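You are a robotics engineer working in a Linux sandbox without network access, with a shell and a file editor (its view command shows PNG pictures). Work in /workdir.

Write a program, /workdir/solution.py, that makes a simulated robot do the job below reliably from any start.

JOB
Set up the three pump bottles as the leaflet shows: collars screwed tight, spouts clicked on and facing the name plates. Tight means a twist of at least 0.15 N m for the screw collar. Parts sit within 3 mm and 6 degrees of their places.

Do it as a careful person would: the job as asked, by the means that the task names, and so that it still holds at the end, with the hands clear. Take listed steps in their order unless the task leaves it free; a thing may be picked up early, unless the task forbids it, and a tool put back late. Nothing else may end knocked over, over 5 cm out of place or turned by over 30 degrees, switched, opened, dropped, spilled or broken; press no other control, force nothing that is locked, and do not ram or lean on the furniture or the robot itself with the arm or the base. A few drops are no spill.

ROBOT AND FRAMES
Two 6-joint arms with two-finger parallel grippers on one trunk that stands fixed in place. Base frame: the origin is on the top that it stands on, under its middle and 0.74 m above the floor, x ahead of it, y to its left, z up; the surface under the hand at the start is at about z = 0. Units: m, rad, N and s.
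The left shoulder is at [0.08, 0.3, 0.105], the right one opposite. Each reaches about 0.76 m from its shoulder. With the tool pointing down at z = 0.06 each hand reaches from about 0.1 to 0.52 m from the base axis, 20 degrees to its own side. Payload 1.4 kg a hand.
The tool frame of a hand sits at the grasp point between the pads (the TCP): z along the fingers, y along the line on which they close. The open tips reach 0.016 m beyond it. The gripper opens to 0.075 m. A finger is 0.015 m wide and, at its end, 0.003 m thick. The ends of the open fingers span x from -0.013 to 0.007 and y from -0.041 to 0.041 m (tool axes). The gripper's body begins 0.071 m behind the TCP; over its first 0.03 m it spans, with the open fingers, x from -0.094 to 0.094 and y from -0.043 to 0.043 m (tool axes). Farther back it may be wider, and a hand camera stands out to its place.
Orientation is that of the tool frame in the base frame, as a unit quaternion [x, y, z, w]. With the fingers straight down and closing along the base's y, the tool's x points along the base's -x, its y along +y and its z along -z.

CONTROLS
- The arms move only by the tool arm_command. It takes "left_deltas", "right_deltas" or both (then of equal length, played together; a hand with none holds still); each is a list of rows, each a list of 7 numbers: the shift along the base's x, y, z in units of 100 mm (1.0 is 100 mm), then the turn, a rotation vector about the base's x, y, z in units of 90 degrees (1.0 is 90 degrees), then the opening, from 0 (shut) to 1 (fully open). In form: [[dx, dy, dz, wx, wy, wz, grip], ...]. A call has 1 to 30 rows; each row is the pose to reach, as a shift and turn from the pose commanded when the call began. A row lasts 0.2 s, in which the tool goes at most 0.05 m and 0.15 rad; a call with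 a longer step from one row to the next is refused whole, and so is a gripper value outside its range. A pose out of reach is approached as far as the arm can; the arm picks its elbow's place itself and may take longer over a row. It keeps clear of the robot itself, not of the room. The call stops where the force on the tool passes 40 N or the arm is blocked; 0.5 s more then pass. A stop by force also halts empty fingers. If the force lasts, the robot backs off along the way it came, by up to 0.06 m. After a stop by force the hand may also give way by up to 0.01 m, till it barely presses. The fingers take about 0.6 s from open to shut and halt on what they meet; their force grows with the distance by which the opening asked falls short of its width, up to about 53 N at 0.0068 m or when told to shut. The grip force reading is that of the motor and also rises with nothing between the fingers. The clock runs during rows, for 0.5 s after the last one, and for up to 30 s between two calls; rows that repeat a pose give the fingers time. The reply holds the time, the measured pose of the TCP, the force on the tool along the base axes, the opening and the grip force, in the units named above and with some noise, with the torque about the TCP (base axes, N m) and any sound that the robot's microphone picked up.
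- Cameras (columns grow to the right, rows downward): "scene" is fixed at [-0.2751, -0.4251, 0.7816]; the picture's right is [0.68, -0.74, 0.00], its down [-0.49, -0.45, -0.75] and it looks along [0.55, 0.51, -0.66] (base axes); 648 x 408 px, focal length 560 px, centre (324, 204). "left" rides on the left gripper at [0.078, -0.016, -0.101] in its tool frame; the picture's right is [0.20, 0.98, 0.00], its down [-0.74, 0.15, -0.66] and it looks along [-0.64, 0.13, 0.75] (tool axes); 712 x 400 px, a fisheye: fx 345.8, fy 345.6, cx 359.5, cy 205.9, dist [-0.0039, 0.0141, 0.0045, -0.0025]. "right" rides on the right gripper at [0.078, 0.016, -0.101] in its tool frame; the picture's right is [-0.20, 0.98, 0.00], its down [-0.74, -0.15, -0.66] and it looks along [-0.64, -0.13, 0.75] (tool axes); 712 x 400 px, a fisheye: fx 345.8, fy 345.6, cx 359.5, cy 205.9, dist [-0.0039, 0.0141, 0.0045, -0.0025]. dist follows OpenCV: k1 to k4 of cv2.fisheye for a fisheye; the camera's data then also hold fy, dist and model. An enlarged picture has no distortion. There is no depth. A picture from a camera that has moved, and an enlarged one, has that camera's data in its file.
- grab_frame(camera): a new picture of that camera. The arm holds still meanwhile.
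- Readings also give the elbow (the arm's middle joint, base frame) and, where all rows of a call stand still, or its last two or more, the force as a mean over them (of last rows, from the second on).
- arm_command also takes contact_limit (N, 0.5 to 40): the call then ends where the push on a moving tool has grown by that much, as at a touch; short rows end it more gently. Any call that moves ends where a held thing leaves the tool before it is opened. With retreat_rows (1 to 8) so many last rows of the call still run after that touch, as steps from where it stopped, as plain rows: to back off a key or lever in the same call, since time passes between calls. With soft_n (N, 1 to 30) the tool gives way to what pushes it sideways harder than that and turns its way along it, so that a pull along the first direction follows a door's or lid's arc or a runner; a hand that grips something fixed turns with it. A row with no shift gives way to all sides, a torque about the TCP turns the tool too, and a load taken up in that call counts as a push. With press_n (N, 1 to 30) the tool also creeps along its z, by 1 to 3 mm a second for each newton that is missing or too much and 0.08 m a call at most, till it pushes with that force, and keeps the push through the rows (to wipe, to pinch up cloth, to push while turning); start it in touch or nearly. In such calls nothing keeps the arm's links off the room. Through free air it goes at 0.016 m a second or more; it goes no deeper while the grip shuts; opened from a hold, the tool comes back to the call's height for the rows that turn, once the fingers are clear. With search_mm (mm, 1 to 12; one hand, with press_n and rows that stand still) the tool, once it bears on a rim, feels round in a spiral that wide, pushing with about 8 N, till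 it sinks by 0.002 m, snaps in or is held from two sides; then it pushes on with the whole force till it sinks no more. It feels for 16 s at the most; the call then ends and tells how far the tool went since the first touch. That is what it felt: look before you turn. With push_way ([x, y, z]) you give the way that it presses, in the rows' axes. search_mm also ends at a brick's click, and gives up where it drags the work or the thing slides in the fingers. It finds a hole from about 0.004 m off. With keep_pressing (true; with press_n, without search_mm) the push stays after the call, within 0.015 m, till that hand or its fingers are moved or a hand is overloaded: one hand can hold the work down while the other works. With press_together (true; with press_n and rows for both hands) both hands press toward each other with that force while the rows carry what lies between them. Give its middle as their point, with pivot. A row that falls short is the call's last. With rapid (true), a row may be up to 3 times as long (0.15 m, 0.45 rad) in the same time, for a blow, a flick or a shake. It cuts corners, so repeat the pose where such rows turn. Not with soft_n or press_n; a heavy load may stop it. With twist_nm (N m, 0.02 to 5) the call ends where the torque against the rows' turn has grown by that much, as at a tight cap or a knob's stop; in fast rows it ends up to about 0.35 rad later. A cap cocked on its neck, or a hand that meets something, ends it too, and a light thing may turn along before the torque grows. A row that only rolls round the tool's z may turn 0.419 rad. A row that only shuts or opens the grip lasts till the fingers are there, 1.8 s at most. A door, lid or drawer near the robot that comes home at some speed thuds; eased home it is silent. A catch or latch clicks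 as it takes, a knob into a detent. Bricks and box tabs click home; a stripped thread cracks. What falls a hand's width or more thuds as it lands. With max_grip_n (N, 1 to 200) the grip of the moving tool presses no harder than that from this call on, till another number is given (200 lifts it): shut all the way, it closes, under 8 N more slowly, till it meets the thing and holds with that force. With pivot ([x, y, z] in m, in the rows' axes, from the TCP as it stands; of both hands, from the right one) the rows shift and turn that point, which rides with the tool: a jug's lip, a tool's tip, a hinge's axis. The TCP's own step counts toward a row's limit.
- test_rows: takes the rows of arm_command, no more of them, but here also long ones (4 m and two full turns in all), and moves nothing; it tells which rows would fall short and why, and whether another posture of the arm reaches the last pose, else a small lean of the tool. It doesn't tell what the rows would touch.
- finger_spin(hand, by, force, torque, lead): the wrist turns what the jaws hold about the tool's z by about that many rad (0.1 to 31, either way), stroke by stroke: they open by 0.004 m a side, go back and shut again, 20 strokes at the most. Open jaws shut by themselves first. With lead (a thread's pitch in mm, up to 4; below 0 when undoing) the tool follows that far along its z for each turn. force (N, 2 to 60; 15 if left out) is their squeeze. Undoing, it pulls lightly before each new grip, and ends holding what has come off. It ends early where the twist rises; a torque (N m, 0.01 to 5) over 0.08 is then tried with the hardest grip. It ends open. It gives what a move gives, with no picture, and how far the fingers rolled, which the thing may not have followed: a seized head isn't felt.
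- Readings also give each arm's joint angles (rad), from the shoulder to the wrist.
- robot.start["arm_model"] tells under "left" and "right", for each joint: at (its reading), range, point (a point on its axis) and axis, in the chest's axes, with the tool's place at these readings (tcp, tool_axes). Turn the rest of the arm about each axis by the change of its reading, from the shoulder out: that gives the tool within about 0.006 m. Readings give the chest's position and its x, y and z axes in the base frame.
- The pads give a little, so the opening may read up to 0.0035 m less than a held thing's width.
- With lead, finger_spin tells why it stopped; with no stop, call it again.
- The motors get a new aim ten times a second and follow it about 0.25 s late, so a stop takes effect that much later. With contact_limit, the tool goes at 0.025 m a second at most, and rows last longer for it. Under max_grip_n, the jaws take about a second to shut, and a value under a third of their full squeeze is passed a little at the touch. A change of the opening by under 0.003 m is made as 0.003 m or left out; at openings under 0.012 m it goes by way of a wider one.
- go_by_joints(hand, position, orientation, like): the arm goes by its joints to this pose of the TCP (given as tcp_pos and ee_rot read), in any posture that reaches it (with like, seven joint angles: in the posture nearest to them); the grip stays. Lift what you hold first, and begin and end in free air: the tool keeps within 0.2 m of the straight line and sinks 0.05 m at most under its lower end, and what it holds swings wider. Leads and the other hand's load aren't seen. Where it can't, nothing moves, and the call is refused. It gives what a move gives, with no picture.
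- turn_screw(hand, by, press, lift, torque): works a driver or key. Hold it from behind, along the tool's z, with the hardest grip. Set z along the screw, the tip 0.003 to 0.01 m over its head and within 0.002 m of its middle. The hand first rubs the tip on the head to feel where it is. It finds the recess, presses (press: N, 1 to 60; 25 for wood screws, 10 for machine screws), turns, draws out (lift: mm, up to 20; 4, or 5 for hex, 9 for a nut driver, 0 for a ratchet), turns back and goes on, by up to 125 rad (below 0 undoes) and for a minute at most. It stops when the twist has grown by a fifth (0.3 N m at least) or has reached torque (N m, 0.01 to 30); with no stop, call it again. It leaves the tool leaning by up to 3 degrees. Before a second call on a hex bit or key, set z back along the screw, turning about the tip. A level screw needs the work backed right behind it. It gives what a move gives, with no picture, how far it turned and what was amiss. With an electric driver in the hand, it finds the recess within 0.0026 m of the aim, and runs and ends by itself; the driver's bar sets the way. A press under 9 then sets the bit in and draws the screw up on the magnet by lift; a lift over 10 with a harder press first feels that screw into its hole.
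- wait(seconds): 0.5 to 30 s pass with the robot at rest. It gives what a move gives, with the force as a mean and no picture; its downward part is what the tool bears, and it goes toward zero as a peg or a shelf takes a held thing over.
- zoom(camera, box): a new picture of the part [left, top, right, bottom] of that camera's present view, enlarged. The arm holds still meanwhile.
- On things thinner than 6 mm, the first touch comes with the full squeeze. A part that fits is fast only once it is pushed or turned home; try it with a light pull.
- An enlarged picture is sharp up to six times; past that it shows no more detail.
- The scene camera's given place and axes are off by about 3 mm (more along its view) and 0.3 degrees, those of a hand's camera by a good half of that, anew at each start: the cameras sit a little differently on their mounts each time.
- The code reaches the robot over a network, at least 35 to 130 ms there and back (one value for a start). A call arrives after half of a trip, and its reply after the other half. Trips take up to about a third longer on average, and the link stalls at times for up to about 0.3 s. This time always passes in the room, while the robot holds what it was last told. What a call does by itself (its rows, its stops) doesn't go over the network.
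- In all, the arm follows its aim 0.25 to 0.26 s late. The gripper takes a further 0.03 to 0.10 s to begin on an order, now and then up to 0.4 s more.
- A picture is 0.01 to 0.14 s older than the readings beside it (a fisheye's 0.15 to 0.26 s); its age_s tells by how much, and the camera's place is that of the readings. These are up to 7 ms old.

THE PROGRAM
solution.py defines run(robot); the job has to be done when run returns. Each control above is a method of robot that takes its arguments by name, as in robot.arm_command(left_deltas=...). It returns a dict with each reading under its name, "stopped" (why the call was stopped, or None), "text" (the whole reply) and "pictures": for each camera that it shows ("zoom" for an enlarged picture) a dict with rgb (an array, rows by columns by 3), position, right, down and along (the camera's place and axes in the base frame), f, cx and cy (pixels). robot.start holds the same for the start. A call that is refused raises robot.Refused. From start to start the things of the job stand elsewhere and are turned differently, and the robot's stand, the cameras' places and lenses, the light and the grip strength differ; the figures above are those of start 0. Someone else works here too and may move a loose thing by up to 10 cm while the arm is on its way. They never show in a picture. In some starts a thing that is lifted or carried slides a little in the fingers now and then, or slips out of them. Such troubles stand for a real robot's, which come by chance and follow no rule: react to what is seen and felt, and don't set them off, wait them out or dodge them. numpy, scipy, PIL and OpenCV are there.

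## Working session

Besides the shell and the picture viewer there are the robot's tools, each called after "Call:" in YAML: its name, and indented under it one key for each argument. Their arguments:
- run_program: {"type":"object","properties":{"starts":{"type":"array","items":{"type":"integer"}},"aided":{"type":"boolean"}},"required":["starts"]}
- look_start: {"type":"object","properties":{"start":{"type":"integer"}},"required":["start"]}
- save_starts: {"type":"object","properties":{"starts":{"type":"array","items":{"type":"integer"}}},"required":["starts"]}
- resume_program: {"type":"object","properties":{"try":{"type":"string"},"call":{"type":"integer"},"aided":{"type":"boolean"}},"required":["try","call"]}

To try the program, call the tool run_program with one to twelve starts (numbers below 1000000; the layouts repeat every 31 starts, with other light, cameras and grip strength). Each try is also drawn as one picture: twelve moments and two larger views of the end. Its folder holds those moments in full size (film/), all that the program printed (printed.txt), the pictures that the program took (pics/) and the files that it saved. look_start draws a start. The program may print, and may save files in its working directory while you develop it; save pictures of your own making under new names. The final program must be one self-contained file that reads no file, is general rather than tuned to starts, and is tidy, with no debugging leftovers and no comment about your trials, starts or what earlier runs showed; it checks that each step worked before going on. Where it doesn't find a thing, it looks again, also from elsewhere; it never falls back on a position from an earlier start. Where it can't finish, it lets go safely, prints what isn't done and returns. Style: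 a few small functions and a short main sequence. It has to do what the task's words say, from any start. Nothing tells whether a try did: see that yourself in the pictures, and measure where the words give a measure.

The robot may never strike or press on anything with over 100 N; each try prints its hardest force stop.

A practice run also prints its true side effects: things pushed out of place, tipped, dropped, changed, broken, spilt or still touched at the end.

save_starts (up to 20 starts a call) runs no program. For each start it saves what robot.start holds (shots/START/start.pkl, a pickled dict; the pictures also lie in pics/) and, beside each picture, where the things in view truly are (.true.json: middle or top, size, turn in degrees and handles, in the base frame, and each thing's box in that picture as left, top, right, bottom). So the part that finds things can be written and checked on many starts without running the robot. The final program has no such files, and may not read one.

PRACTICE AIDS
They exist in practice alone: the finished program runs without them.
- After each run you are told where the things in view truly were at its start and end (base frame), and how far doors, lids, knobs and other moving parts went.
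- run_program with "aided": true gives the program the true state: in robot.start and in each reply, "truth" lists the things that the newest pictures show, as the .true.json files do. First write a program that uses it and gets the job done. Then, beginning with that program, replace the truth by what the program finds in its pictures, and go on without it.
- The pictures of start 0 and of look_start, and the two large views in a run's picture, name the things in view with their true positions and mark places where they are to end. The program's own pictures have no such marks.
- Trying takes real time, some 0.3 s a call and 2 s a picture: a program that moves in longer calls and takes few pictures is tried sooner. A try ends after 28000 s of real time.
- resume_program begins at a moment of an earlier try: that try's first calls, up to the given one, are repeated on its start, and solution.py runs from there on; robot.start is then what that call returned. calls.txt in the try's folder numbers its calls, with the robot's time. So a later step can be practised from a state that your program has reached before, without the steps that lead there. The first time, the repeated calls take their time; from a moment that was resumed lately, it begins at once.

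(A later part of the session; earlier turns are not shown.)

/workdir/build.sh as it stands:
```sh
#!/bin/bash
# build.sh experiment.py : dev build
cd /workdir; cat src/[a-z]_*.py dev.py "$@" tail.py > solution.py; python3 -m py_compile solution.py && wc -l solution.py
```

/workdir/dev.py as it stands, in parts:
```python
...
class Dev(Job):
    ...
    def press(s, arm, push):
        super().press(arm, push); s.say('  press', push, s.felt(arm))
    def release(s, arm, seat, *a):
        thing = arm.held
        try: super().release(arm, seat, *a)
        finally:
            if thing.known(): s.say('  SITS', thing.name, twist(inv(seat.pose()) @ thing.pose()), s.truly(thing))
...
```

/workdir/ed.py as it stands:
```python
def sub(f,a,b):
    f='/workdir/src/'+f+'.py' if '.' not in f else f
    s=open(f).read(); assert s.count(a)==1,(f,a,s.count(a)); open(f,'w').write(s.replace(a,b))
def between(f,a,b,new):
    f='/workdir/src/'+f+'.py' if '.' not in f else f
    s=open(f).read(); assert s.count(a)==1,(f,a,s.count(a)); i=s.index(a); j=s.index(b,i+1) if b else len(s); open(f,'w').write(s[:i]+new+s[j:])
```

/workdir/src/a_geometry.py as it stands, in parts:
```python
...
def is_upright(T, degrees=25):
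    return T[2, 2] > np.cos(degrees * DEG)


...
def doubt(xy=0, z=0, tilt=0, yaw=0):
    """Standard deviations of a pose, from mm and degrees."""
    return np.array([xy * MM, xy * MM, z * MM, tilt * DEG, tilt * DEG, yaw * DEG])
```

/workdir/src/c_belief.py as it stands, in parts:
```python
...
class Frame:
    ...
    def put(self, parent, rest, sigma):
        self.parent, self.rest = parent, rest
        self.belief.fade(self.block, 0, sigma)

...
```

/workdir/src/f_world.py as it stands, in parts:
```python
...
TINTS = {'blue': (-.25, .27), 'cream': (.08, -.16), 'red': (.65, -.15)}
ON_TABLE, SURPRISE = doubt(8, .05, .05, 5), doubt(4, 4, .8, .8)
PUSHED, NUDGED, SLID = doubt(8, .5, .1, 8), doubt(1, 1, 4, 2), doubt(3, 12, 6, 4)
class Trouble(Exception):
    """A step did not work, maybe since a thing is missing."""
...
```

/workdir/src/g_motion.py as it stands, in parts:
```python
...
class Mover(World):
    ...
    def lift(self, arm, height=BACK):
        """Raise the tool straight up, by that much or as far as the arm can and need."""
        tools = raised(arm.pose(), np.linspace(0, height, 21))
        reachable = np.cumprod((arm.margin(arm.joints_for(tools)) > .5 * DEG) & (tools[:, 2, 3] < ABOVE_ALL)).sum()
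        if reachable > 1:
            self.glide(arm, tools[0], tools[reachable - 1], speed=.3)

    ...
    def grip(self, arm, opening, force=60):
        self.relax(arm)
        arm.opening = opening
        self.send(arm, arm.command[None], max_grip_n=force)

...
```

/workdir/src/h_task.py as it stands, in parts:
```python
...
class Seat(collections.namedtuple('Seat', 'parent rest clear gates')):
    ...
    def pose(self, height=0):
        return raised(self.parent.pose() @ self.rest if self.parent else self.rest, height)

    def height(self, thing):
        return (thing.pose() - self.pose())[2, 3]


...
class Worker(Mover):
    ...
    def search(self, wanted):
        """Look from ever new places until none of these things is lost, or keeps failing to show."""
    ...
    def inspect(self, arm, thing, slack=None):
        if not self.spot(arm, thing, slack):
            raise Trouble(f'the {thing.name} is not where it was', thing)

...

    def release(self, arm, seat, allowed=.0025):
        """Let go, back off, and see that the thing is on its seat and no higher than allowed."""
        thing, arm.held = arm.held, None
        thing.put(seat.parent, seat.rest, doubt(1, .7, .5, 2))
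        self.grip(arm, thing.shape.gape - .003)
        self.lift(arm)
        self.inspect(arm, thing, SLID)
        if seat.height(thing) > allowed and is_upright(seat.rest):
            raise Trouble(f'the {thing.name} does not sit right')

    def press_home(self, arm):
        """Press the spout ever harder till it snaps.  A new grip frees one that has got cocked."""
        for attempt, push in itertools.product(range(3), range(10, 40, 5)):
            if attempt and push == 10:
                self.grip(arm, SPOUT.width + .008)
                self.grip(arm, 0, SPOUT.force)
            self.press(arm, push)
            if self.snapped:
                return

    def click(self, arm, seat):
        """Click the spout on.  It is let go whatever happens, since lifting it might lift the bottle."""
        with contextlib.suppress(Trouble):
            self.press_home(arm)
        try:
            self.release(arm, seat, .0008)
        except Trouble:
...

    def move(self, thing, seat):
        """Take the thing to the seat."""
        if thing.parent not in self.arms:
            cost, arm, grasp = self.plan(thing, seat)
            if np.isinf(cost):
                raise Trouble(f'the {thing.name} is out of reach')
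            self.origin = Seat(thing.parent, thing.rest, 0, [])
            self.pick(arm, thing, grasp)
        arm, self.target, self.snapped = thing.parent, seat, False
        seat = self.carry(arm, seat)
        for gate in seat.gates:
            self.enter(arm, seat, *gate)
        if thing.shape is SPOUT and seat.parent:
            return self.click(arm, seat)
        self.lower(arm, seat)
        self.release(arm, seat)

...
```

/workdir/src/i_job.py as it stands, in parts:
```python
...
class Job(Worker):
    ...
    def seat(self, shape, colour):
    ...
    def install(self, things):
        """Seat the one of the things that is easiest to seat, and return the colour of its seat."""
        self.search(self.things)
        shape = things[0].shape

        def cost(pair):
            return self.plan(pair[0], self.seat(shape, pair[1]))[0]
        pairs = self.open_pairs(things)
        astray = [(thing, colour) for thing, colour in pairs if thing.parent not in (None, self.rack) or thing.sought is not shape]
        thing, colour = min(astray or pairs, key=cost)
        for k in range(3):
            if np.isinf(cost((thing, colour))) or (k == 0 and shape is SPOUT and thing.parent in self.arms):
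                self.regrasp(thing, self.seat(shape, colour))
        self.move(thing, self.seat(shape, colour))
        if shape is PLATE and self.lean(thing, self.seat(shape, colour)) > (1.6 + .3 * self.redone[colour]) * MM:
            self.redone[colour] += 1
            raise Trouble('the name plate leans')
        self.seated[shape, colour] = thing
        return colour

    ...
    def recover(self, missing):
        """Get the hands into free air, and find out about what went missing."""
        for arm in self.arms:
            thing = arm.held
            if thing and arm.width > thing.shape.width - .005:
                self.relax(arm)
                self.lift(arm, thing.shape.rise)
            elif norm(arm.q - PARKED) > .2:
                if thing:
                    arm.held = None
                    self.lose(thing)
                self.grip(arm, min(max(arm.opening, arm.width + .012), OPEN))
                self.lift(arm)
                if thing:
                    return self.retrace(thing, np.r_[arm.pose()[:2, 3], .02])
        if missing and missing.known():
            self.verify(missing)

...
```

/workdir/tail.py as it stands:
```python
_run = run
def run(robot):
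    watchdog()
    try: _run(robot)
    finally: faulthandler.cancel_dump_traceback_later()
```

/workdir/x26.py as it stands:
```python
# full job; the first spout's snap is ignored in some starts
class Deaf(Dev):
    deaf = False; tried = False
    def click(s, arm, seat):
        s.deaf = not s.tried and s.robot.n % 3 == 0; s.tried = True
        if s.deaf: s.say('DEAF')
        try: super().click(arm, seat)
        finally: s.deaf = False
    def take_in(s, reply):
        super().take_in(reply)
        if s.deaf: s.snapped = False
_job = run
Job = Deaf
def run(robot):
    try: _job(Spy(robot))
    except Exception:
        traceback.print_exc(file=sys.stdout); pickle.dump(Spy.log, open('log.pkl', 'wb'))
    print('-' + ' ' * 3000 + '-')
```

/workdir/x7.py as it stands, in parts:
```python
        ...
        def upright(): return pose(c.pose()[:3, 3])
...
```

```bash
cd /workdir; python3 - <<'EOF'
from ed import *
between('h_task', '    def release(self, arm, seat, allowed', '    def move(self', '''    def release(self, arm, seat, allowed=.0025):
        """Let go, back off, and see that the thing is down on its seat, which then holds it upright."""
        thing, arm.held = arm.held, None
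        thing.put(seat.parent, seat.rest, SEATED)
        self.grip(arm, thing.shape.gape - .003)
        self.lift(arm)
        self.inspect(arm, thing, SLID)
        if is_upright(seat.rest):
            if seat.height(thing) > allowed:
                raise Trouble(f'the {thing.name} does not sit right')
            if seat.parent and not is_upright(thing.pose(), 2):
                thing.put(seat.parent, seat.rest, SEATED)

    def click(self, arm, seat):
        """Press the spout ever harder till it snaps.  It is let go in any case, as lifting it might lift the bottle."""
        with contextlib.suppress(Trouble):
            for push in range(10, 45, 5):
                if not self.snapped:
                    self.press(arm, push)
        try:
            self.release(arm, seat, .0008)
        except Trouble:
            if not self.snapped:
                raise

''')
sub('f_world', "ON_TABLE, SURPRISE = doubt(8, .05, .05, 5), doubt(4, 4, .8, .8)", "ON_TABLE, SEATED, SURPRISE = doubt(8, .05, .05, 5), doubt(1, .7, .5, 2), doubt(4, 4, .8, .8)")
EOF
for r in runs/050_*; do echo == $r; grep 'LEAN\|FINAL.*plate' $r/printed.txt | sed 's/ est .*//' | cut -c1-130; done | grep -v 'FINAL.*tilt [012]$'
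```

```text
== runs/050_start100
== runs/050_start101
 683 1338.1   LEAN 0.1 [ 1.  -0.6 -0.  -0.  -1.7 -1.1] | TRUE [303. 134.  38.] foot 22 yaw -91 tilt 0
 716 1399.0   LEAN 0.1 [-0.   0.6  0.  -0.  -0.2 -1. ] | TRUE [303.  61.  38.] foot 22 yaw -91 tilt 0
 750 1461.3   LEAN 0.5 [-0.2  0.4 -0.  -0.1  1.2 -0.2] | TRUE [304. -15.  38.] foot 22 yaw -90 tilt 0
== runs/050_start102
 663 1356.0   LEAN 2.6 [-7.2  0.3  0.3 -0.   8.1 -0.1] | TRUE [252.  86.  38.] foot 22 yaw -90 tilt 5
 708 1430.5   LEAN 3.3 [-8.4  0.2  0.3  0.   9.3 -0.1] | TRUE [252.  85.  38.] foot 22 yaw -90 tilt 7
 752 1504.2   LEAN 0.2 [-3.4 -0.5  0.2 -0.   6.6 -0.1] | TRUE [254.  85.  38.] foot 22 yaw -90 tilt 0
 783 1562.0   LEAN 0.7 [-1.1 -0.7 -0.   0.   0.7 -0.1] | TRUE [252. -66.  38.] foot 22 yaw -90 tilt 0
 847 1667.1   LEAN 0.1 [ 0.9 -0.6  0.   0.  -1.8 -1.5] | TRUE [253.   9.  38.] foot 22 yaw -92 tilt 0
== runs/050_start104
 819 1710.7   LEAN 0.2 [ 0.9 -0.4  0.  -0.  -1.3 -0. ] | TRUE [ 303. -141.   38.] foot 22 yaw -90 tilt 0
 852 1773.1   LEAN 0.2 [ 0.3 -0.6  0.   0.  -0.8  1.1] | TRUE [ 303. -216.   38.] foot 22 yaw -89 tilt 0
 888 1839.2   LEAN 0.0 [ 0.   1.  -0.1  0.1 -0.1  1.9] | TRUE [303. -64.  38.] foot 22 yaw -88 tilt 0
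== runs/050_start107
 711 1333.2   LEAN 2.5 [-0.1 -0.9 -0.  -0.1 -4.1 -0.6] | TRUE [302. 134.  38.] foot 22 yaw -90 tilt 5
 745 1389.8   LEAN 0.2 [ 0.5 -0.8 -0.1 -0.  -0.5  0.2] | TRUE [303. 134.  38.] foot 22 yaw -90 tilt 0
 786 1460.9   LEAN 0.2 [ 0.4  0.5  0.  -0.  -0.3 -0.2] | TRUE [303. -14.  38.] foot 22 yaw -90 tilt 0
 815 1515.7   LEAN 2.0 [ 0.7 -0.7  0.   0.  -4.9  0.1] | TRUE [302.  59.  38.] foot 22 yaw -90 tilt 3
 856 1588.8   LEAN 1.8 [ 0.2  0.4  0.1 -0.   2.8 -0.1] | TRUE [304.  61.  38.] foot 22 yaw -90 tilt 4
FINAL cream name plate [304.  61.  38.] foot 22 yaw -90 tilt 4
== runs/050_start110
 696 1443.9   LEAN 0.3 [ 0.8  0.4  0.  -0.  -1.  -0.6] | TRUE [303.  61.  38.] foot 22 yaw -91 tilt 0
 735 1510.2   LEAN 0.3 [ 0.3  0.4  0.  -0.1  0.  -0.7] | TRUE [303. 136.  38.] foot 22 yaw -91 tilt 0
 764 1565.6   LEAN 0.5 [ 0.4  0.2  0.  -0.1  0.2 -0.2] | TRUE [303. -14.  38.] foot 22 yaw -90 tilt 0
== runs/050_start111
 663 1282.7   LEAN 0.2 [ 0.5  0.5  0.  -0.  -0.7 -1. ] | TRUE [303. -39.  38.] foot 22 yaw -91 tilt 0
 693 1336.5   LEAN 0.3 [ 0.5  0.5  0.  -0.  -0.5 -0.2] | TRUE [303.  36.  38.] foot 22 yaw -90 tilt 0
 721 1391.3   LEAN 0.4 [ 0.7  0.1  0.  -0.1 -0.5  0.6] | TRUE [ 303. -115.   38.] foot 22 yaw -89 tilt 0
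== runs/050_start94
 708 1403.9   LEAN 0.8 [-0.2  0.4  0.   0.  -1.   0.1] | TRUE [302. -39.  38.] foot 22 yaw -90 tilt 0
 762 1491.8   LEAN 2.6 [-0.3  0.8  0.2  0.   5.2 -0.4] | TRUE [304.  36.  38.] foot 22 yaw -90 tilt 6
 805 1566.6   LEAN 0.2 [-0.2  0.5  0.   0.  -0.1 -1. ] | TRUE [303.  36.  38.] foot 22 yaw -91 tilt 0
 841 1632.2   LEAN 0.2 [ 0.6 -0.6 -0.   0.  -1.5 -1.7] | TRUE [ 303. -115.   38.] foot 22 yaw -92 tilt 0
== runs/050_start95
 634 1238.1   LEAN 1.8 [-1.4 -0.6 -0.  -0.  -0.7 -0.4] | TRUE [302. -41.  38.] foot 22 yaw -90 tilt 3
 679 1311.8   LEAN 3.2 [ 0.4  0.5  0.1 -0.  -6.6  0.2] | TRUE [302. -40.  38.] foot 22 yaw -90 tilt 7
 710 1367.5   LEAN 0.1 [-0.8 -0.3 -0.  -0.1  1.3  0.8] | TRUE [303. -40.  38.] foot 22 yaw -89 tilt 0
 746 1430.3   LEAN 0.1 [-5.4 -0.6  0.4 -0.   9.5 -1.2] | TRUE [303.  34.  38.] foot 22 yaw -91 tilt 0
 776 1486.3   LEAN 0.6 [-1.1 -0.7 -0.   0.   0.9  0. ] | TRUE [ 303. -116.   38.] foot 22 yaw -90 tilt 0
== runs/050_start96
 542 1091.9   LEAN 0.3 [ 0.9 -0.3  0.   0.  -1.1  0.4] | TRUE [ 303. -141.   38.] foot 22 yaw -89 tilt 0
 576 1156.3   LEAN 0.3 [ 0.6 -0.4  0.   0.  -0.5 -0. ] | TRUE [ 303. -216.   38.] foot 22 yaw -90 tilt 0
 620 1239.3   LEAN 0.6 [ 0.7  0.9 -0.   0.1 -0.2  0.1] | TRUE [304. -64.  38.] foot 22 yaw -90 tilt 0
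== runs/050_start98
 705 1423.0   LEAN 0.2 [ 0.7 -0.2 -0.  -0.  -0.9  0.5] | TRUE [ 303. -140.   38.] foot 22 yaw -89 tilt 0
 751 1503.4   LEAN 0.6 [-0.  -0.9 -0.  -0.  -1.1 -0.3] | TRUE [302. -66.  38.] foot 22 yaw -90 tilt 0
 801 1590.7   LEAN 0.4 [ 0.6 -0.7 -0.  -0.1 -0.4 -0.7] | TRUE [ 303. -216.   38.] foot 22 yaw -90 tilt 0
== runs/050_start99
 607 1287.0   LEAN 0.1 [ 0.6 -0.8 -0.1 -0.  -1.1 -1.6] | TRUE [303. 134.  38.] foot 22 yaw -91 tilt 0
 637 1345.5   LEAN 0.3 [-0.3 -0.9 -0.1 -0.1  0.1 -0.5] | TRUE [303. -16.  38.] foot 22 yaw -90 tilt 0
 696 1445.9   LEAN 0.0 [ 0.5 -0.8 -0.  -0.  -0.9 -1.3] | TRUE [303.  59.  38.] foot 22 yaw -91 tilt 0
```

```bash
cd /workdir; python3 - <<'EOF'
from ed import *
sub('h_task', "            if seat.parent and not is_upright(thing.pose(), 2):", "            if seat.height(thing) < -.002 or not is_upright(thing.pose(), 2):")
sub('i_job', "(1.6 + .3 * self.redone[colour])", "(1.6 + .15 * self.redone[colour])")
sub('i_job', '''        """Get the hands into free air, and find out about what went missing."""
''', '''        """Get the hands into free air, measure the seated parts anew, and find out about what went missing."""
        for thing in self.seated.values():
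            thing.put(thing.parent, thing.rest, SEATED)
''')
EOF
cat runs/050_*/printed.txt runs/045_*/printed.txt | grep 'SITS' | sed 's/.*SITS//; s/est.*//' | python3 -c "
import sys,re
for l in sys.stdin:
    v=[float(x) for x in re.search(r'\[(.*?)\]',l).group(1).split()]
    if ('plate' not in l and (v[3]**2+v[4]**2>4 or abs(v[2])>1.5)) or ('spout' in l and 'foot 13' in l and v[2]>.4): print(l.strip())
"; grep -c 'lined' runs/050_*/printed.txt | tr '\n' ' '; grep -h 'SLID' runs/050_*/printed.txt | grep -v collar | sed 's/est.*//' | cut -c1-120; grep -h 'TIGHT ROUTE' runs/050_*/printed.txt | cut -c1-140 | head -20
```

```text
pump [-10.1  13.2   1.3   8.9   7.2   0.1] | TRUE [354. -40.  86.] foot 24 yaw 106 tilt 0
spout [-1.1 -0.8  0.8 -0.  -0.1 -0.4] | TRUE [340.  60. 149.] foot 138 yaw -91 tilt 0
spout [-1.3 -0.2  0.5 -0.1 -0.2  0.3] | TRUE [340.  60. 149.] foot 138 yaw -90 tilt 0
spout [-1.8  0.5  0.5 -0.  -0.  -1.6] | TRUE [340. -40. 149.] foot 138 yaw -92 tilt 0
collar [ 1.2  1.5 -0.3  6.1 -4.4 -0. ] | TRUE [303. -65. 115.] foot 107 yaw 148 tilt 0
spout [-1.4  1.4  0.7 -0.1 -0.2  0.1] | TRUE [ 341. -417.  149.] foot 138 yaw -90 tilt 0
runs/050_start100/printed.txt:68 runs/050_start101/printed.txt:22 runs/050_start102/printed.txt:22 runs/050_start104/printed.txt:25 runs/050_start107/printed.txt:22 runs/050_start110/printed.txt:20 runs/050_start111/printed.txt:21 runs/050_start94/printed.txt:31 runs/050_start95/printed.txt:22 runs/050_start96/printed.txt:18 runs/050_start98/printed.txt:21 runs/050_start99/printed.txt:19  156  281.1   SLID pump [ 0.9 -0.  -0.  -0.6  4.1  0.7] | TRUE [356.  61. 166.] foot 103 yaw 52 tilt 2 
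 538 1095.8   SLID spout [ 2.3  0.3 -3.8 -0.5  0.8 -2.8] | TRUE [ 184. -255.   26.] foot 15 yaw -24 tilt 1 
 562 1141.5   SLID spout [-1.1 -0.3 -4.2  0.6  0.1 -0.4] | TRUE [290.  85. 171.] foot 159 yaw -91 tilt 1 
 676 1377.8   SLID name plate [5.8 0.8 0.5 0.2 0.1 3.9] | TRUE [256.  87.  66.] foot 50 yaw -87 tilt 13 
 724 1457.9   SLID name plate [5.5 0.8 0.2 0.3 0.1 2.2] | TRUE [254.  84.  66.] foot 50 yaw -88 tilt 12 
 132  247.0   SLID pump [ 0.5  0.4 -0.3 -0.4  4.3  1. ] | TRUE [354. 134. 128.] foot 66 yaw 74 tilt 0 
 687 1293.1   SLID name plate [ 3.8  0.6  0.1 -0.   0.1  4.2] | TRUE [302. 135.  65.] foot 48 yaw -88 tilt 5 
 758 1409.5   SLID name plate [-5.4 -0.2  0.7 -0.8  0.   1.4] | TRUE [409. 266.  69.] foot 53 yaw -93 tilt 0 
 580 1163.8   SLID spout [-1.4 -0.6 -0.7 -0.9  2.5  3.8] | TRUE [343.  59. 172.] foot 159 yaw -86 tilt 4 
 186  349.3   SLID pump [-1.2  0.2 -2.7 -0.4 11.3  0.3] | TRUE [478. 235. 166.] foot 103 yaw 88 tilt 8 
 650 1254.0   SLID name plate [ 1.6  0.1 -0.8  0.3  4.2  1.2] | TRUE [304. -41.  56.] foot 39 yaw -90 tilt 1 
  36   80.2   SLID bottle [-0.7 -0.9 -3.2  1.8  0.  -0.7] | TRUE [ 352. -114.   96.] foot 43 yaw 0 tilt 2 
 648 1262.1   SLID name plate [ 4.3 -0.1  2.4  3.   1.1  0.1] | TRUE [302. -40.  83.] foot 66 yaw -89 tilt 3 
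 588 1180.5   SLID name plate [ 5.7  0.3  0.5 -0.5 -0.  -1.6] | TRUE [391.  30.  68.] foot 52 yaw -86 tilt 1 
 245  498.9   SLID pump [ 1.1  0.6 -3.2  0.  -0.6 -0.3] | TRUE [ 348. -144.  190.] foot 128 yaw 30 tilt 1 
 248  503.6   SLID pump [ 0.6 -0.1  3.  -0.   0.1  1. ] | TRUE [ 348. -142.  179.] foot 117 yaw 30 tilt 0 
```

```bash
cd /workdir; ./build.sh x26.py; cp -r src old/src_051
```

```text
1870 solution.py
```

Call:
run_program:
  starts: [124,128,134,136,137,139,140,143,131,127,133,138]
  aided: true

```text
start 124: the simulator could not run this start; take another

start 128: the program ran to its end; ended at 1731 s after 881 calls; force stops 1, the hardest at 43 N; side effects: none; picture: runs/051_start128/film.png
truly, at the start (base frame, m): blue square bottle middle [0.229, -0.178, 0.052], turned -55.0 degrees; white pump middle [0.433, 0.229, 0.072], turned 82.0 degrees; blue name plate middle [0.362, 0.166, 0.024], turned -98.0 degrees; cream square bottle middle [0.312, -0.345, 0.052], turned 10.0 degrees; white pump middle [0.372, 0.238, 0.072], turned 82.0 degrees; cream name plate middle [0.3, 0.175, 0.024], turned -98.0 degrees; red square bottle middle [0.133, -0.018, 0.052], turned -89.0 degrees; white pump middle [0.312, 0.246, 0.072], turned 82.0 degrees; red name plate middle [0.423, 0.157, 0.024], turned -98.0 degrees; screw collar middle [0.12, 0.166, 0.008], turned 175.0 degrees; pump spout middle [0.414, -0.207, 0.011], turned 160.0 degrees; screw collar middle [0.157, -0.092, 0.008], turned 72.0 degrees; pump spout middle [0.472, -0.13, 0.011], turned 120.0 degrees; screw collar middle [0.47, 0.027, 0.008], turned -13.0 degrees; pump spout middle [0.237, -0.096, 0.011], turned 29.0 degrees; medium hair roller middle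 [0.363, 0.311, 0.031], turned 90.0 degrees
truly, at the end (base frame, m): blue square bottle middle [0.354, 0.035, 0.06], turned -2.0 degrees; white pump middle [0.355, -0.115, 0.086], turned 42.0 degrees; blue name plate middle [0.303, 0.036, 0.038], turned -89.0 degrees; cream square bottle middle [0.354, -0.04, 0.06], turned 88.0 degrees; white pump middle [0.354, -0.041, 0.086], turned 42.0 degrees; cream name plate middle [0.303, -0.039, 0.038], turned -89.0 degrees; red square bottle middle [0.354, -0.115, 0.06], turned 179.0 degrees; white pump middle [0.354, 0.035, 0.086], turned 44.0 degrees; red name plate middle [0.303, -0.114, 0.038], turned -89.0 degrees; screw collar middle [0.354, 0.035, 0.109], turned 23.0 degrees; pump spout middle [0.339, -0.041, 0.149], turned -90.0 degrees; screw collar middle [0.354, -0.115, 0.109], turned -13.0 degrees; pump spout middle [0.34, 0.036, 0.149], turned -91.0 degrees; screw collar middle [0.354, -0.04, 0.109], turned -143.0 degrees; pump spout middle [0.34, -0.115, 0.149], turned -89.0 degrees; large hair roller middle [0.235, 0.445, 0.031], turned 90.0 degrees
                                                                                                                                                                                                                                                                                                                                                                                                                                                                                                                                                                                                                                                                                                                                                                                                                                                                                                                                                                                                                                                                                                                                                                                                                                                                                                                 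                                                                                                                                                                                                                                                                                                                                                                                                                                                                                                                                                                                                                                                                                                                                                                                                                                                                                                                                                                                                                                                                                                                                                                                                                                                                                 -

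start 134: the program ran to its end; ended at 1417 s after 706 calls; force stops 0; side effects: none; picture: runs/051_start134/film.png
truly, at the start (base frame, m): blue square bottle middle [0.461, -0.348, 0.052], turned 152.0 degrees; white pump middle [0.42, 0.16, 0.072], turned 72.0 degrees; blue name plate middle [0.339, 0.11, 0.024], turned -108.0 degrees; cream square bottle middle [0.053, -0.114, 0.052], turned 126.0 degrees; white pump middle [0.361, 0.179, 0.072], turned 72.0 degrees; cream name plate middle [0.28, 0.129, 0.024], turned -108.0 degrees; red square bottle middle [0.31, -0.265, 0.052], turned -45.0 degrees; white pump middle [0.302, 0.198, 0.072], turned 72.0 degrees; red name plate middle [0.398, 0.091, 0.024], turned -108.0 degrees; screw collar middle [0.177, -0.075, 0.008], turned -91.0 degrees; pump spout middle [0.201, -0.26, 0.011], turned -118.0 degrees; screw collar middle [0.227, -0.019, 0.008], turned -98.0 degrees; pump spout middle [0.355, -0.354, 0.011], turned 11.0 degrees; screw collar middle [0.112, 0.059, 0.008], turned -79.0 degrees; pump spout middle [0.447, -0.204, 0.011], turned 6.0 degrees; medium hair roller middle [0.363, 0.261, 0.031], turned 90.0 degrees
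truly, at the end (base frame, m): blue square bottle middle [0.354, -0.015, 0.06], turned -91.0 degrees; white pump middle [0.355, -0.166, 0.086], turned -3.0 degrees; blue name plate middle [0.303, -0.016, 0.038], turned -91.0 degrees; cream square bottle middle [0.354, -0.09, 0.06], turned 178.0 degrees; white pump middle [0.354, -0.089, 0.086], turned 86.0 degrees; cream name plate middle [0.304, -0.09, 0.038], turned -90.0 degrees; red square bottle middle [0.354, -0.165, 0.06], turned 178.0 degrees; white pump middle [0.354, -0.015, 0.086], turned 59.0 degrees; red name plate middle [0.304, -0.165, 0.038], turned -90.0 degrees; screw collar middle [0.354, -0.165, 0.109], turned -145.0 degrees; pump spout middle [0.34, -0.165, 0.149], turned -91.0 degrees; screw collar middle [0.354, -0.09, 0.109], turned -110.0 degrees; pump spout middle [0.339, -0.015, 0.149], turned -89.0 degrees; screw collar middle [0.354, -0.015, 0.109], turned -39.0 degrees; pump spout middle [0.34, -0.089, 0.149], turned -92.0 degrees; toy duck middle [0.21, -0.57, 0.021], turned -60.0 degrees
                                                                                                                                                                                                                                                                                                                                                                                                                                                                                                                                                                                                                                                                                                                                                                                                                                                                                                                                                                                                                                                                                                                                                                                                                                                                                                                                                              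                                                                                                                                                                                                                                                                                                                                                                                                                                                                                                                                                                                                                                                                                                                                                                                                                                                                                                                                                                                                                                                                                                                                                                                                                                    -

start 136: the program ran to its end; ended at 1517 s after 766 calls; force stops 0; side effects: none; picture: runs/051_start136/film.png
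truly, at the start (base frame, m): blue square bottle middle [0.228, -0.173, 0.052], turned 178.0 degrees; white pump middle [0.367, 0.275, 0.072], turned 90.0 degrees; blue name plate middle [0.305, 0.203, 0.024], turned -90.0 degrees; cream square bottle middle [0.175, -0.044, 0.052], turned -55.0 degrees; white pump middle [0.305, 0.275, 0.072], turned 90.0 degrees; cream name plate middle [0.243, 0.203, 0.024], turned -90.0 degrees; red square bottle middle [0.094, -0.092, 0.052], turned -81.0 degrees; white pump middle [0.243, 0.275, 0.072], turned 90.0 degrees; red name plate middle [0.367, 0.203, 0.024], turned -90.0 degrees; screw collar middle [0.43, 0.046, 0.008], turned 95.0 degrees; pump spout middle [0.405, -0.081, 0.011], turned -16.0 degrees; screw collar middle [0.373, 0.118, 0.008], turned 6.0 degrees; pump spout middle [0.143, 0.186, 0.011], turned -114.0 degrees; screw collar middle [0.192, 0.036, 0.008], turned 94.0 degrees; pump spout middle [0.278, -0.305, 0.011], turned 83.0 degrees; medium hair roller middle [0.415, 0.361, 0.015], turned 90.0 degrees
truly, at the end (base frame, m): blue square bottle middle [0.304, 0.085, 0.06], turned 178.0 degrees; white pump middle [0.304, -0.066, 0.086], turned 42.0 degrees; blue name plate middle [0.253, 0.085, 0.038], turned -91.0 degrees; cream square bottle middle [0.304, 0.01, 0.06], turned -92.0 degrees; cream name plate middle [0.253, 0.011, 0.038], turned -91.0 degrees; red square bottle middle [0.304, -0.065, 0.06], turned -92.0 degrees; white pump middle [0.304, 0.01, 0.086], turned 21.0 degrees; red name plate middle [0.253, -0.064, 0.038], turned -89.0 degrees; screw collar middle [0.304, 0.01, 0.109], turned 71.0 degrees; pump spout middle [0.29, -0.066, 0.149], turned -90.0 degrees; screw collar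 middle [0.304, -0.065, 0.109], turned 140.0 degrees; pump spout middle [0.29, 0.085, 0.149], turned -92.0 degrees; screw collar middle [0.304, 0.085, 0.109], turned 124.0 degrees; pump spout middle [0.289, 0.01, 0.149], turned -88.0 degrees; large hair roller middle [0.185, 0.495, 0.031], turned 90.0 degrees; small hair roller middle [0.249, 0.495, 0.031], turned 90.0 degrees
                                                                                                                                                                                                                                                                                                                                                                                                                                                                                                                                                                                                                                                                                                                                                                                                                                                                                                                                                                                                                                                                                                                                                                                                                                                                                                                                                                                                                                                                                                                                                                                                                                                                                                                                                                                                                                                                                                                                                                                                                                                                                                    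                                                                                                                                                                                                                                                                                                                                                                                                                                                                                              -

start 137: the program ran to its end; ended at 1516 s after 801 calls; force stops 0; side effects: none; picture: runs/051_start137/film.png
truly, at the start (base frame, m): blue square bottle middle [0.279, -0.657, 0.052], turned -161.0 degrees; white pump middle [0.44, -0.083, 0.072], turned 95.0 degrees; blue name plate middle [0.384, -0.16, 0.024], turned -85.0 degrees; cream square bottle middle [0.464, -0.401, 0.052], turned -121.0 degrees; white pump middle [0.378, -0.088, 0.072], turned 95.0 degrees; cream name plate middle [0.322, -0.165, 0.024], turned -85.0 degrees; red square bottle middle [0.411, -0.573, 0.052], turned -171.0 degrees; white pump middle [0.316, -0.093, 0.072], turned 95.0 degrees; red name plate middle [0.446, -0.155, 0.024], turned -85.0 degrees; screw collar middle [0.184, -0.128, 0.008], turned -103.0 degrees; pump spout middle [0.141, -0.471, 0.011], turned 76.0 degrees; screw collar middle [0.114, -0.192, 0.008], turned 32.0 degrees; pump spout middle [0.133, -0.012, 0.011], turned -99.0 degrees; screw collar middle [0.469, -0.326, 0.008], turned -105.0 degrees; pump spout middle [0.154, -0.294, 0.011], turned -99.0 degrees; roller heater middle [0.335, 0.33, 0.045], turned -90.0 degrees
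truly, at the end (base frame, m): blue square bottle middle [0.354, -0.265, 0.06], turned -92.0 degrees; white pump middle [0.354, -0.416, 0.086], turned 46.0 degrees; blue name plate middle [0.303, -0.264, 0.038], turned -90.0 degrees; cream square bottle middle [0.354, -0.34, 0.06], turned -92.0 degrees; white pump middle [0.355, -0.341, 0.086], turned 35.0 degrees; cream name plate middle [0.304, -0.339, 0.038], turned -90.0 degrees; red square bottle middle [0.354, -0.415, 0.06], turned 178.0 degrees; white pump middle [0.354, -0.265, 0.086], turned 68.0 degrees; red name plate middle [0.303, -0.416, 0.038], turned -90.0 degrees; screw collar middle [0.354, -0.265, 0.109], turned -143.0 degrees; pump spout middle [0.339, -0.264, 0.149], turned -93.0 degrees; screw collar middle [0.354, -0.415, 0.109], turned 112.0 degrees; pump spout middle [0.34, -0.416, 0.149], turned -89.0 degrees; screw collar middle [0.354, -0.34, 0.109], turned -55.0 degrees; pump spout middle [0.34, -0.34, 0.149], turned -93.0 degrees; clear lid middle [0.35, 0.58, 0.049], turned 0.0 degrees
                                                                                                                                                                                                                                                                                                                                                                                                                                                                                                                                                                                                                                                                                                                                                                                                                                                                                                                                                                                                                                                                                                                                                                                                                                                                                                                                                                 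                                                                                                                                                                                                                                                                                                                                                                                                                                                                                                                                                                                                                                                                                                                                                                                                                                                                                                                                                                                                                                                                                                                                                                                                                                 -

start 139: the program ran to its end; ended at 1634 s after 884 calls; force stops 0; side effects: none; picture: runs/051_start139/film.png
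truly, at the start (base frame, m): blue square bottle middle [0.131, -0.096, 0.052], turned -133.0 degrees; white pump middle [0.414, 0.323, 0.072], turned 86.0 degrees; blue name plate middle [0.356, 0.248, 0.024], turned -87.0 degrees; cream square bottle middle [0.437, -0.141, 0.052], turned 66.0 degrees; white pump middle [0.352, 0.32, 0.072], turned 93.0 degrees; cream name plate middle [0.294, 0.245, 0.024], turned -87.0 degrees; red square bottle middle [0.316, -0.106, 0.052], turned 131.0 degrees; white pump middle [0.291, 0.318, 0.072], turned 95.0 degrees; red name plate middle [0.418, 0.252, 0.024], turned -87.0 degrees; screw collar middle [0.214, 0.352, 0.008], turned -40.0 degrees; pump spout middle [0.443, 0.035, 0.011], turned -154.0 degrees; screw collar middle [0.446, 0.166, 0.008], turned 155.0 degrees; pump spout middle [0.252, 0.053, 0.011], turned -168.0 degrees; screw collar middle [0.439, 0.103, 0.008], turned 27.0 degrees; pump spout middle [0.133, 0.107, 0.011], turned 117.0 degrees; drying rack middle [0.354, 0.278, 0.049], turned 93.0 degrees
truly, at the end (base frame, m): blue square bottle middle [0.354, 0.135, 0.06], turned -92.0 degrees; white pump middle [0.355, -0.015, 0.086], turned 18.0 degrees; blue name plate middle [0.303, 0.136, 0.038], turned -90.0 degrees; cream square bottle middle [0.355, 0.06, 0.06], turned 179.0 degrees; white pump middle [0.355, 0.06, 0.086], turned 29.0 degrees; cream name plate middle [0.303, 0.061, 0.038], turned -90.0 degrees; red square bottle middle [0.355, -0.015, 0.06], turned 88.0 degrees; white pump middle [0.354, 0.135, 0.086], turned 67.0 degrees; red name plate middle [0.304, -0.015, 0.038], turned -90.0 degrees; screw collar middle [0.355, -0.015, 0.109], turned -108.0 degrees; pump spout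 middle [0.34, -0.015, 0.149], turned -91.0 degrees; screw collar middle [0.354, 0.135, 0.109], turned 176.0 degrees; pump spout middle [0.34, 0.059, 0.149], turned -88.0 degrees; screw collar middle [0.355, 0.06, 0.109], turned 34.0 degrees; pump spout middle [0.34, 0.135, 0.149], turned -90.0 degrees; large hair roller middle [0.235, 0.545, 0.031], turned 90.0 degrees
                                                                                                                                                                                                                                                                                                                                                                                                                                                                                                                                                                                                                                                                                                                                                                                                                                                                                                                                                                                                                                                                                                                                                                                                                                                                                                                                                                                                                                                                                                                                                                                                                                                                                                                                                                                                                                                                                                                                                                                                                                                                                                           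                                                                                                                                                                                                                                                                                                                                                                                                                                                                                       -

start 140: the program ran to its end; ended at 1670 s after 791 calls; force stops 0; side effects: none; picture: runs/051_start140/film.png
truly, at the start (base frame, m): blue square bottle middle [0.2, -0.208, 0.052], turned -135.0 degrees; white pump middle [0.458, 0.34, 0.072], turned 90.0 degrees; blue name plate middle [0.396, 0.268, 0.024], turned -90.0 degrees; cream square bottle middle [0.321, -0.11, 0.052], turned -103.0 degrees; white pump middle [0.396, 0.34, 0.072], turned 90.0 degrees; cream name plate middle [0.334, 0.268, 0.024], turned -90.0 degrees; red square bottle middle [0.464, -0.018, 0.052], turned 98.0 degrees; white pump middle [0.334, 0.34, 0.072], turned 90.0 degrees; red name plate middle [0.458, 0.268, 0.024], turned -90.0 degrees; screw collar middle [0.169, 0.047, 0.008], turned 41.0 degrees; pump spout middle [0.148, 0.142, 0.011], turned -140.0 degrees; screw collar middle [0.431, 0.114, 0.008], turned -160.0 degrees; pump spout middle [0.241, -0.041, 0.011], turned -54.0 degrees; screw collar middle [0.249, 0.163, 0.008], turned -116.0 degrees; pump spout middle [0.494, 0.143, 0.011], turned -12.0 degrees; drying rack middle [0.396, 0.297, 0.049], turned 90.0 degrees
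truly, at the end (base frame, m): blue square bottle middle [0.354, 0.135, 0.06], turned 178.0 degrees; white pump middle [0.354, -0.015, 0.086], turned 38.0 degrees; blue name plate middle [0.304, 0.136, 0.038], turned -90.0 degrees; cream square bottle middle [0.354, 0.06, 0.06], turned -2.0 degrees; white pump middle [0.354, 0.06, 0.086], turned 42.0 degrees; cream name plate middle [0.303, 0.06, 0.038], turned -90.0 degrees; red square bottle middle [0.354, -0.015, 0.06], turned 178.0 degrees; white pump middle [0.354, 0.134, 0.086], turned 44.0 degrees; red name plate middle [0.303, -0.014, 0.038], turned -89.0 degrees; screw collar middle [0.354, 0.06, 0.109], turned 37.0 degrees; pump spout middle [0.339, -0.015, 0.149], turned -90.0 degrees; screw collar middle [0.354, -0.015, 0.109], turned -51.0 degrees; pump spout middle [0.34, 0.134, 0.149], turned -89.0 degrees; screw collar middle [0.354, 0.135, 0.109], turned -105.0 degrees; pump spout middle [0.34, 0.06, 0.149], turned -89.0 degrees; large hair roller middle [0.235, 0.545, 0.031], turned 90.0 degrees
                                                                                                                                                                                                                                                                                                                                                                                                                                                                                                                                                                                                                                                                                                                                                                                                                                                                                                                                                                                                                                                                                                                                                                                                                                                                                                                                                                    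                                                                                                                                                                                                                                                                                                                                                                                                                                                                                                                                                                                                                                                                                                                                                                                                                                                                                                                                                                                                                                                                                                                                                                                                                              -

start 143: the program ran to its end; ended at 1421 s after 689 calls; force stops 0; side effects: none; picture: runs/051_start143/film.png
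truly, at the start (base frame, m): blue square bottle middle [0.449, 0.073, 0.052], turned 110.0 degrees; white pump middle [0.47, 0.25, 0.072], turned 93.0 degrees; blue name plate middle [0.412, 0.175, 0.024], turned -87.0 degrees; cream square bottle middle [0.13, -0.194, 0.052], turned -159.0 degrees; white pump middle [0.407, 0.245, 0.072], turned 120.0 degrees; cream name plate middle [0.351, 0.171, 0.024], turned -87.0 degrees; red square bottle middle [0.435, -0.046, 0.052], turned -102.0 degrees; white pump middle [0.347, 0.243, 0.072], turned 93.0 degrees; red name plate middle [0.474, 0.178, 0.024], turned -87.0 degrees; screw collar middle [0.245, 0.045, 0.008], turned -178.0 degrees; pump spout middle [0.181, 0.068, 0.011], turned -21.0 degrees; screw collar middle [0.189, -0.036, 0.008], turned -53.0 degrees; pump spout middle [0.272, -0.275, 0.011], turned 90.0 degrees; screw collar middle [0.035, 0.106, 0.008], turned -141.0 degrees; pump spout middle [0.494, -0.272, 0.011], turned -72.0 degrees; medium hair roller middle [0.363, 0.311, 0.031], turned 90.0 degrees
truly, at the end (base frame, m): blue square bottle middle [0.354, 0.035, 0.06], turned 88.0 degrees; white pump middle [0.354, -0.115, 0.086], turned 12.0 degrees; blue name plate middle [0.303, 0.034, 0.038], turned -90.0 degrees; cream square bottle middle [0.354, -0.04, 0.06], turned -92.0 degrees; white pump middle [0.353, -0.04, 0.086], turned 69.0 degrees; cream name plate middle [0.303, -0.04, 0.038], turned -91.0 degrees; red square bottle middle [0.354, -0.115, 0.06], turned -2.0 degrees; white pump middle [0.355, 0.035, 0.086], turned 77.0 degrees; red name plate middle [0.304, -0.116, 0.038], turned -90.0 degrees; screw collar middle [0.354, -0.04, 0.109], turned 131.0 degrees; pump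 spout middle [0.339, -0.115, 0.149], turned -90.0 degrees; screw collar middle [0.354, -0.115, 0.109], turned -83.0 degrees; pump spout middle [0.34, 0.035, 0.149], turned -90.0 degrees; screw collar middle [0.354, 0.035, 0.109], turned -175.0 degrees; pump spout middle [0.339, -0.04, 0.149], turned -90.0 degrees; large hair roller middle [0.235, 0.445, 0.031], turned 90.0 degrees
                                                                                                                                                                                                                                                                                                                                                                                                                                                                                                                                                                                                                                                                                                                                                                                                                                                                                                                                                                                                                                                                                                                                                                                                                                                                                                                                                                                                                                                                                                                                                                                                                                                                                                                                                                                                                                                                                                                                                                                                                                                                                               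                                                                                                                                                                                                                                                                                                                                                                                                                                                                                                   -

start 131: the program ran to its end; ended at 1562 s after 767 calls; force stops 0; side effects: none; picture: runs/051_start131/film.png
truly, at the start (base frame, m): blue square bottle middle [0.175, -0.174, 0.052], turned 12.0 degrees; white pump middle [0.42, 0.214, 0.072], turned 93.0 degrees; blue name plate middle [0.361, 0.139, 0.024], turned -87.0 degrees; cream square bottle middle [0.451, -0.023, 0.052], turned 163.0 degrees; white pump middle [0.358, 0.211, 0.072], turned 93.0 degrees; cream name plate middle [0.299, 0.136, 0.024], turned -87.0 degrees; red square bottle middle [0.289, -0.33, 0.052], turned 94.0 degrees; white pump middle [0.296, 0.208, 0.072], turned 93.0 degrees; red name plate middle [0.423, 0.142, 0.024], turned -87.0 degrees; screw collar middle [0.131, -0.015, 0.008], turned 103.0 degrees; pump spout middle [0.158, 0.184, 0.011], turned 120.0 degrees; screw collar middle [0.127, 0.062, 0.008], turned -85.0 degrees; pump spout middle [0.235, -0.08, 0.011], turned 124.0 degrees; screw collar middle [0.487, 0.118, 0.008], turned -75.0 degrees; pump spout middle [0.352, -0.238, 0.011], turned 23.0 degrees; medium hair roller middle [0.363, 0.311, 0.031], turned 90.0 degrees
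truly, at the end (base frame, m): blue square bottle middle [0.354, 0.035, 0.06], turned -92.0 degrees; white pump middle [0.354, -0.115, 0.086], turned 62.0 degrees; blue name plate middle [0.303, 0.035, 0.038], turned -91.0 degrees; cream square bottle middle [0.354, -0.04, 0.06], turned 178.0 degrees; white pump middle [0.354, -0.04, 0.086], turned 26.0 degrees; cream name plate middle [0.303, -0.039, 0.038], turned -90.0 degrees; red square bottle middle [0.354, -0.115, 0.06], turned 178.0 degrees; white pump middle [0.353, 0.035, 0.086], turned 98.0 degrees; red name plate middle [0.303, -0.114, 0.038], turned -92.0 degrees; screw collar middle [0.354, -0.04, 0.109], turned 126.0 degrees; pump spout middle [0.339, 0.035, 0.149], turned -90.0 degrees; screw collar middle [0.354, 0.035, 0.109], turned 88.0 degrees; pump spout middle [0.339, -0.04, 0.149], turned -90.0 degrees; screw collar middle [0.354, -0.115, 0.109], turned 174.0 degrees; pump spout middle [0.34, -0.115, 0.149], turned -91.0 degrees; large hair roller middle [0.235, 0.445, 0.031], turned 90.0 degrees
                                                                                                                                                                                                                                                                                                                                                                                                                                                                                                                                                                                                                                                                                                                                                                                                                                                                                                                                                                                                                                                                                                                                                                                                                                                                                                                                                             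                                                                                                                                                                                                                                                                                                                                                                                                                                                                                                                                                                                                                                                                                                                                                                                                                                                                                                                                                                                                                                                                                                                                                                                                                                     -

start 127: the program ran to its end; ended at 1410 s after 715 calls; force stops 0; side effects: none; picture: runs/051_start127/film.png
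truly, at the start (base frame, m): blue square bottle middle [0.403, -0.308, 0.052], turned -173.0 degrees; white pump middle [0.447, 0.108, 0.072], turned 95.0 degrees; blue name plate middle [0.391, 0.031, 0.024], turned -85.0 degrees; cream square bottle middle [0.448, -0.205, 0.052], turned 34.0 degrees; white pump middle [0.385, 0.103, 0.072], turned 95.0 degrees; cream name plate middle [0.329, 0.026, 0.024], turned -85.0 degrees; red square bottle middle [0.263, -0.406, 0.052], turned 90.0 degrees; white pump middle [0.323, 0.098, 0.072], turned 95.0 degrees; red name plate middle [0.453, 0.037, 0.024], turned -85.0 degrees; screw collar middle [0.226, -0.006, 0.008], turned 1.0 degrees; pump spout middle [0.079, 0.128, 0.011], turned -174.0 degrees; screw collar middle [0.253, 0.084, 0.008], turned 37.0 degrees; pump spout middle [0.21, -0.183, 0.011], turned -170.0 degrees; screw collar middle [0.158, -0.006, 0.008], turned 158.0 degrees; pump spout middle [0.15, -0.189, 0.011], turned 13.0 degrees; small hair roller middle [0.363, 0.278, 0.031], turned 90.0 degrees
truly, at the end (base frame, m): blue square bottle middle [0.354, -0.066, 0.06], turned 0.0 degrees; white pump middle [0.354, -0.065, 0.086], turned 89.0 degrees; blue name plate middle [0.302, -0.064, 0.038], turned -90.0 degrees; cream square bottle middle [0.354, -0.14, 0.06], turned -2.0 degrees; white pump middle [0.354, -0.14, 0.086], turned 26.0 degrees; cream name plate middle [0.303, -0.139, 0.038], turned -90.0 degrees; red square bottle middle [0.354, -0.215, 0.06], turned 178.0 degrees; white pump middle [0.354, -0.216, 0.086], turned 25.0 degrees; red name plate middle [0.303, -0.214, 0.038], turned -90.0 degrees; screw collar middle [0.354, -0.14, 0.109], turned -38.0 degrees; pump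 spout middle [0.339, -0.065, 0.149], turned -90.0 degrees; screw collar middle [0.354, -0.066, 0.109], turned 143.0 degrees; pump spout middle [0.339, -0.14, 0.149], turned -91.0 degrees; screw collar middle [0.354, -0.215, 0.109], turned 104.0 degrees; pump spout middle [0.34, -0.215, 0.149], turned -90.0 degrees; toy duck middle [0.21, -0.62, 0.021], turned -60.0 degrees
                                                                                                                                                                                                                                                                                                                                                                                                                                                                                                                                                                                                                                                                                                                                                                                                                                                                                                                                                                                                                                                                                                                                                                                                                                                                                                                                                                                                                                                                                                                                                                                                                                                                                                                                                                                                                                                                                                                                                                                                                                                                                                       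                                                                                                                                                                                                                                                                                                                                                                                                                                                                                           -

start 133: the program ran to its end; ended at 1786 s after 941 calls; force stops 1, the hardest at 60 N; side effects: none; picture: runs/051_start133/film.png
truly, at the start (base frame, m): blue square bottle middle [0.379, -0.218, 0.052], turned -112.0 degrees; white pump middle [0.395, 0.267, 0.072], turned 78.0 degrees; blue name plate middle [0.319, 0.21, 0.024], turned -102.0 degrees; cream square bottle middle [0.116, -0.123, 0.052], turned 82.0 degrees; white pump middle [0.334, 0.28, 0.072], turned 78.0 degrees; cream name plate middle [0.258, 0.223, 0.024], turned -102.0 degrees; red square bottle middle [0.248, -0.29, 0.052], turned 120.0 degrees; white pump middle [0.273, 0.293, 0.072], turned 78.0 degrees; red name plate middle [0.379, 0.197, 0.024], turned -102.0 degrees; screw collar middle [0.149, 0.218, 0.008], turned -123.0 degrees; pump spout middle [0.186, -0.102, 0.011], turned 25.0 degrees; screw collar middle [0.027, 0.114, 0.008], turned -3.0 degrees; pump spout middle [0.42, 0.093, 0.011], turned 103.0 degrees; screw collar middle [0.125, 0.092, 0.008], turned 69.0 degrees; pump spout middle [0.407, -0.029, 0.011], turned 117.0 degrees; drying rack middle [0.325, 0.239, 0.049], turned 78.0 degrees
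truly, at the end (base frame, m): blue square bottle middle [0.305, 0.086, 0.06], turned -90.0 degrees; white pump middle [0.304, -0.065, 0.086], turned 29.0 degrees; blue name plate middle [0.253, 0.085, 0.038], turned -90.0 degrees; cream square bottle middle [0.304, 0.01, 0.06], turned 88.0 degrees; white pump middle [0.304, 0.01, 0.086], turned 47.0 degrees; cream name plate middle [0.253, 0.01, 0.038], turned -91.0 degrees; red square bottle middle [0.305, -0.065, 0.06], turned 89.0 degrees; white pump middle [0.305, 0.085, 0.086], turned 58.0 degrees; red name plate middle [0.253, -0.065, 0.038], turned -90.0 degrees; screw collar middle [0.305, -0.065, 0.109], turned 161.0 degrees; pump spout middle [0.29, -0.066, 0.149], turned -88.0 degrees; screw collar middle [0.305, 0.086, 0.109], turned -36.0 degrees; pump spout middle [0.289, 0.009, 0.149], turned -89.0 degrees; screw collar middle [0.304, 0.01, 0.109], turned 55.0 degrees; pump spout middle [0.291, 0.086, 0.149], turned -91.0 degrees; red bath cup middle [0.2, -0.57, 0.017], turned 90.0 degrees
                                                                                                                                                                                                                                                                                                                                                                                                                                                                                                                                                                                                                                                                                                                                                                                                                                                                                                                                                                                                                                                                                                                                                                                                                                                                                                                                                                           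                                                                                                                                                                                                                                                                                                                                                                                                                                                                                                                                                                                                                                                                                                                                                                                                                                                                                                                                                                                                                                                                                                                                                                                                                       -

start 138: the program ran to its end; ended at 1305 s after 689 calls; force stops 0; side effects: none; picture: runs/051_start138/film.png
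truly, at the start (base frame, m): blue square bottle middle [0.158, 0.169, 0.052], turned -60.0 degrees; white pump middle [0.414, 0.337, 0.072], turned 87.0 degrees; blue name plate middle [0.348, 0.268, 0.024], turned -93.0 degrees; cream square bottle middle [0.19, -0.125, 0.052], turned 135.0 degrees; white pump middle [0.352, 0.34, 0.072], turned 87.0 degrees; cream name plate middle [0.287, 0.271, 0.024], turned -93.0 degrees; red square bottle middle [0.165, 0.051, 0.052], turned -91.0 degrees; white pump middle [0.29, 0.343, 0.072], turned 87.0 degrees; red name plate middle [0.41, 0.265, 0.024], turned -93.0 degrees; screw collar middle [0.231, 0.09, 0.008], turned 113.0 degrees; pump spout middle [0.213, -0.028, 0.011], turned -142.0 degrees; screw collar middle [0.131, -0.043, 0.008], turned 118.0 degrees; pump spout middle [0.336, -0.165, 0.011], turned -67.0 degrees; screw collar middle [0.478, 0.091, 0.008], turned -161.0 degrees; pump spout middle [0.415, -0.112, 0.011], turned -30.0 degrees; drying rack middle [0.35, 0.297, 0.049], turned 87.0 degrees
truly, at the end (base frame, m): blue square bottle middle [0.354, 0.135, 0.06], turned -92.0 degrees; white pump middle [0.355, -0.015, 0.086], turned 25.0 degrees; blue name plate middle [0.303, 0.135, 0.038], turned -91.0 degrees; cream square bottle middle [0.354, 0.06, 0.06], turned 88.0 degrees; white pump middle [0.354, 0.059, 0.086], turned 57.0 degrees; cream name plate middle [0.303, 0.06, 0.038], turned -90.0 degrees; red square bottle middle [0.354, -0.015, 0.06], turned -92.0 degrees; white pump middle [0.354, 0.135, 0.086], turned 34.0 degrees; red name plate middle [0.303, -0.015, 0.038], turned -90.0 degrees; screw collar middle [0.354, 0.135, 0.109], turned 127.0 degrees; pump spout middle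 [0.339, 0.135, 0.149], turned -90.0 degrees; screw collar middle [0.354, 0.06, 0.109], turned 140.0 degrees; pump spout middle [0.34, -0.016, 0.149], turned -89.0 degrees; screw collar middle [0.354, -0.015, 0.109], turned -146.0 degrees; pump spout middle [0.34, 0.06, 0.149], turned -91.0 degrees; large hair roller middle [0.235, 0.545, 0.031], turned 90.0 degrees
                                                                                                                                                                                                                                                                                                                                                                                                                                                                                                                                                                                                                                                                                                                                                                                                                                                                                                                                                                                                                                                                                                                                                                                                                                                                                                                                                                                                                                                                                                                                                                                                                                                                                                                                                                                                                                                                                                                                                                                                                                                                                                               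                                                                                                                                                                                                                                                                                                                                                                                                                                                                                   -
```

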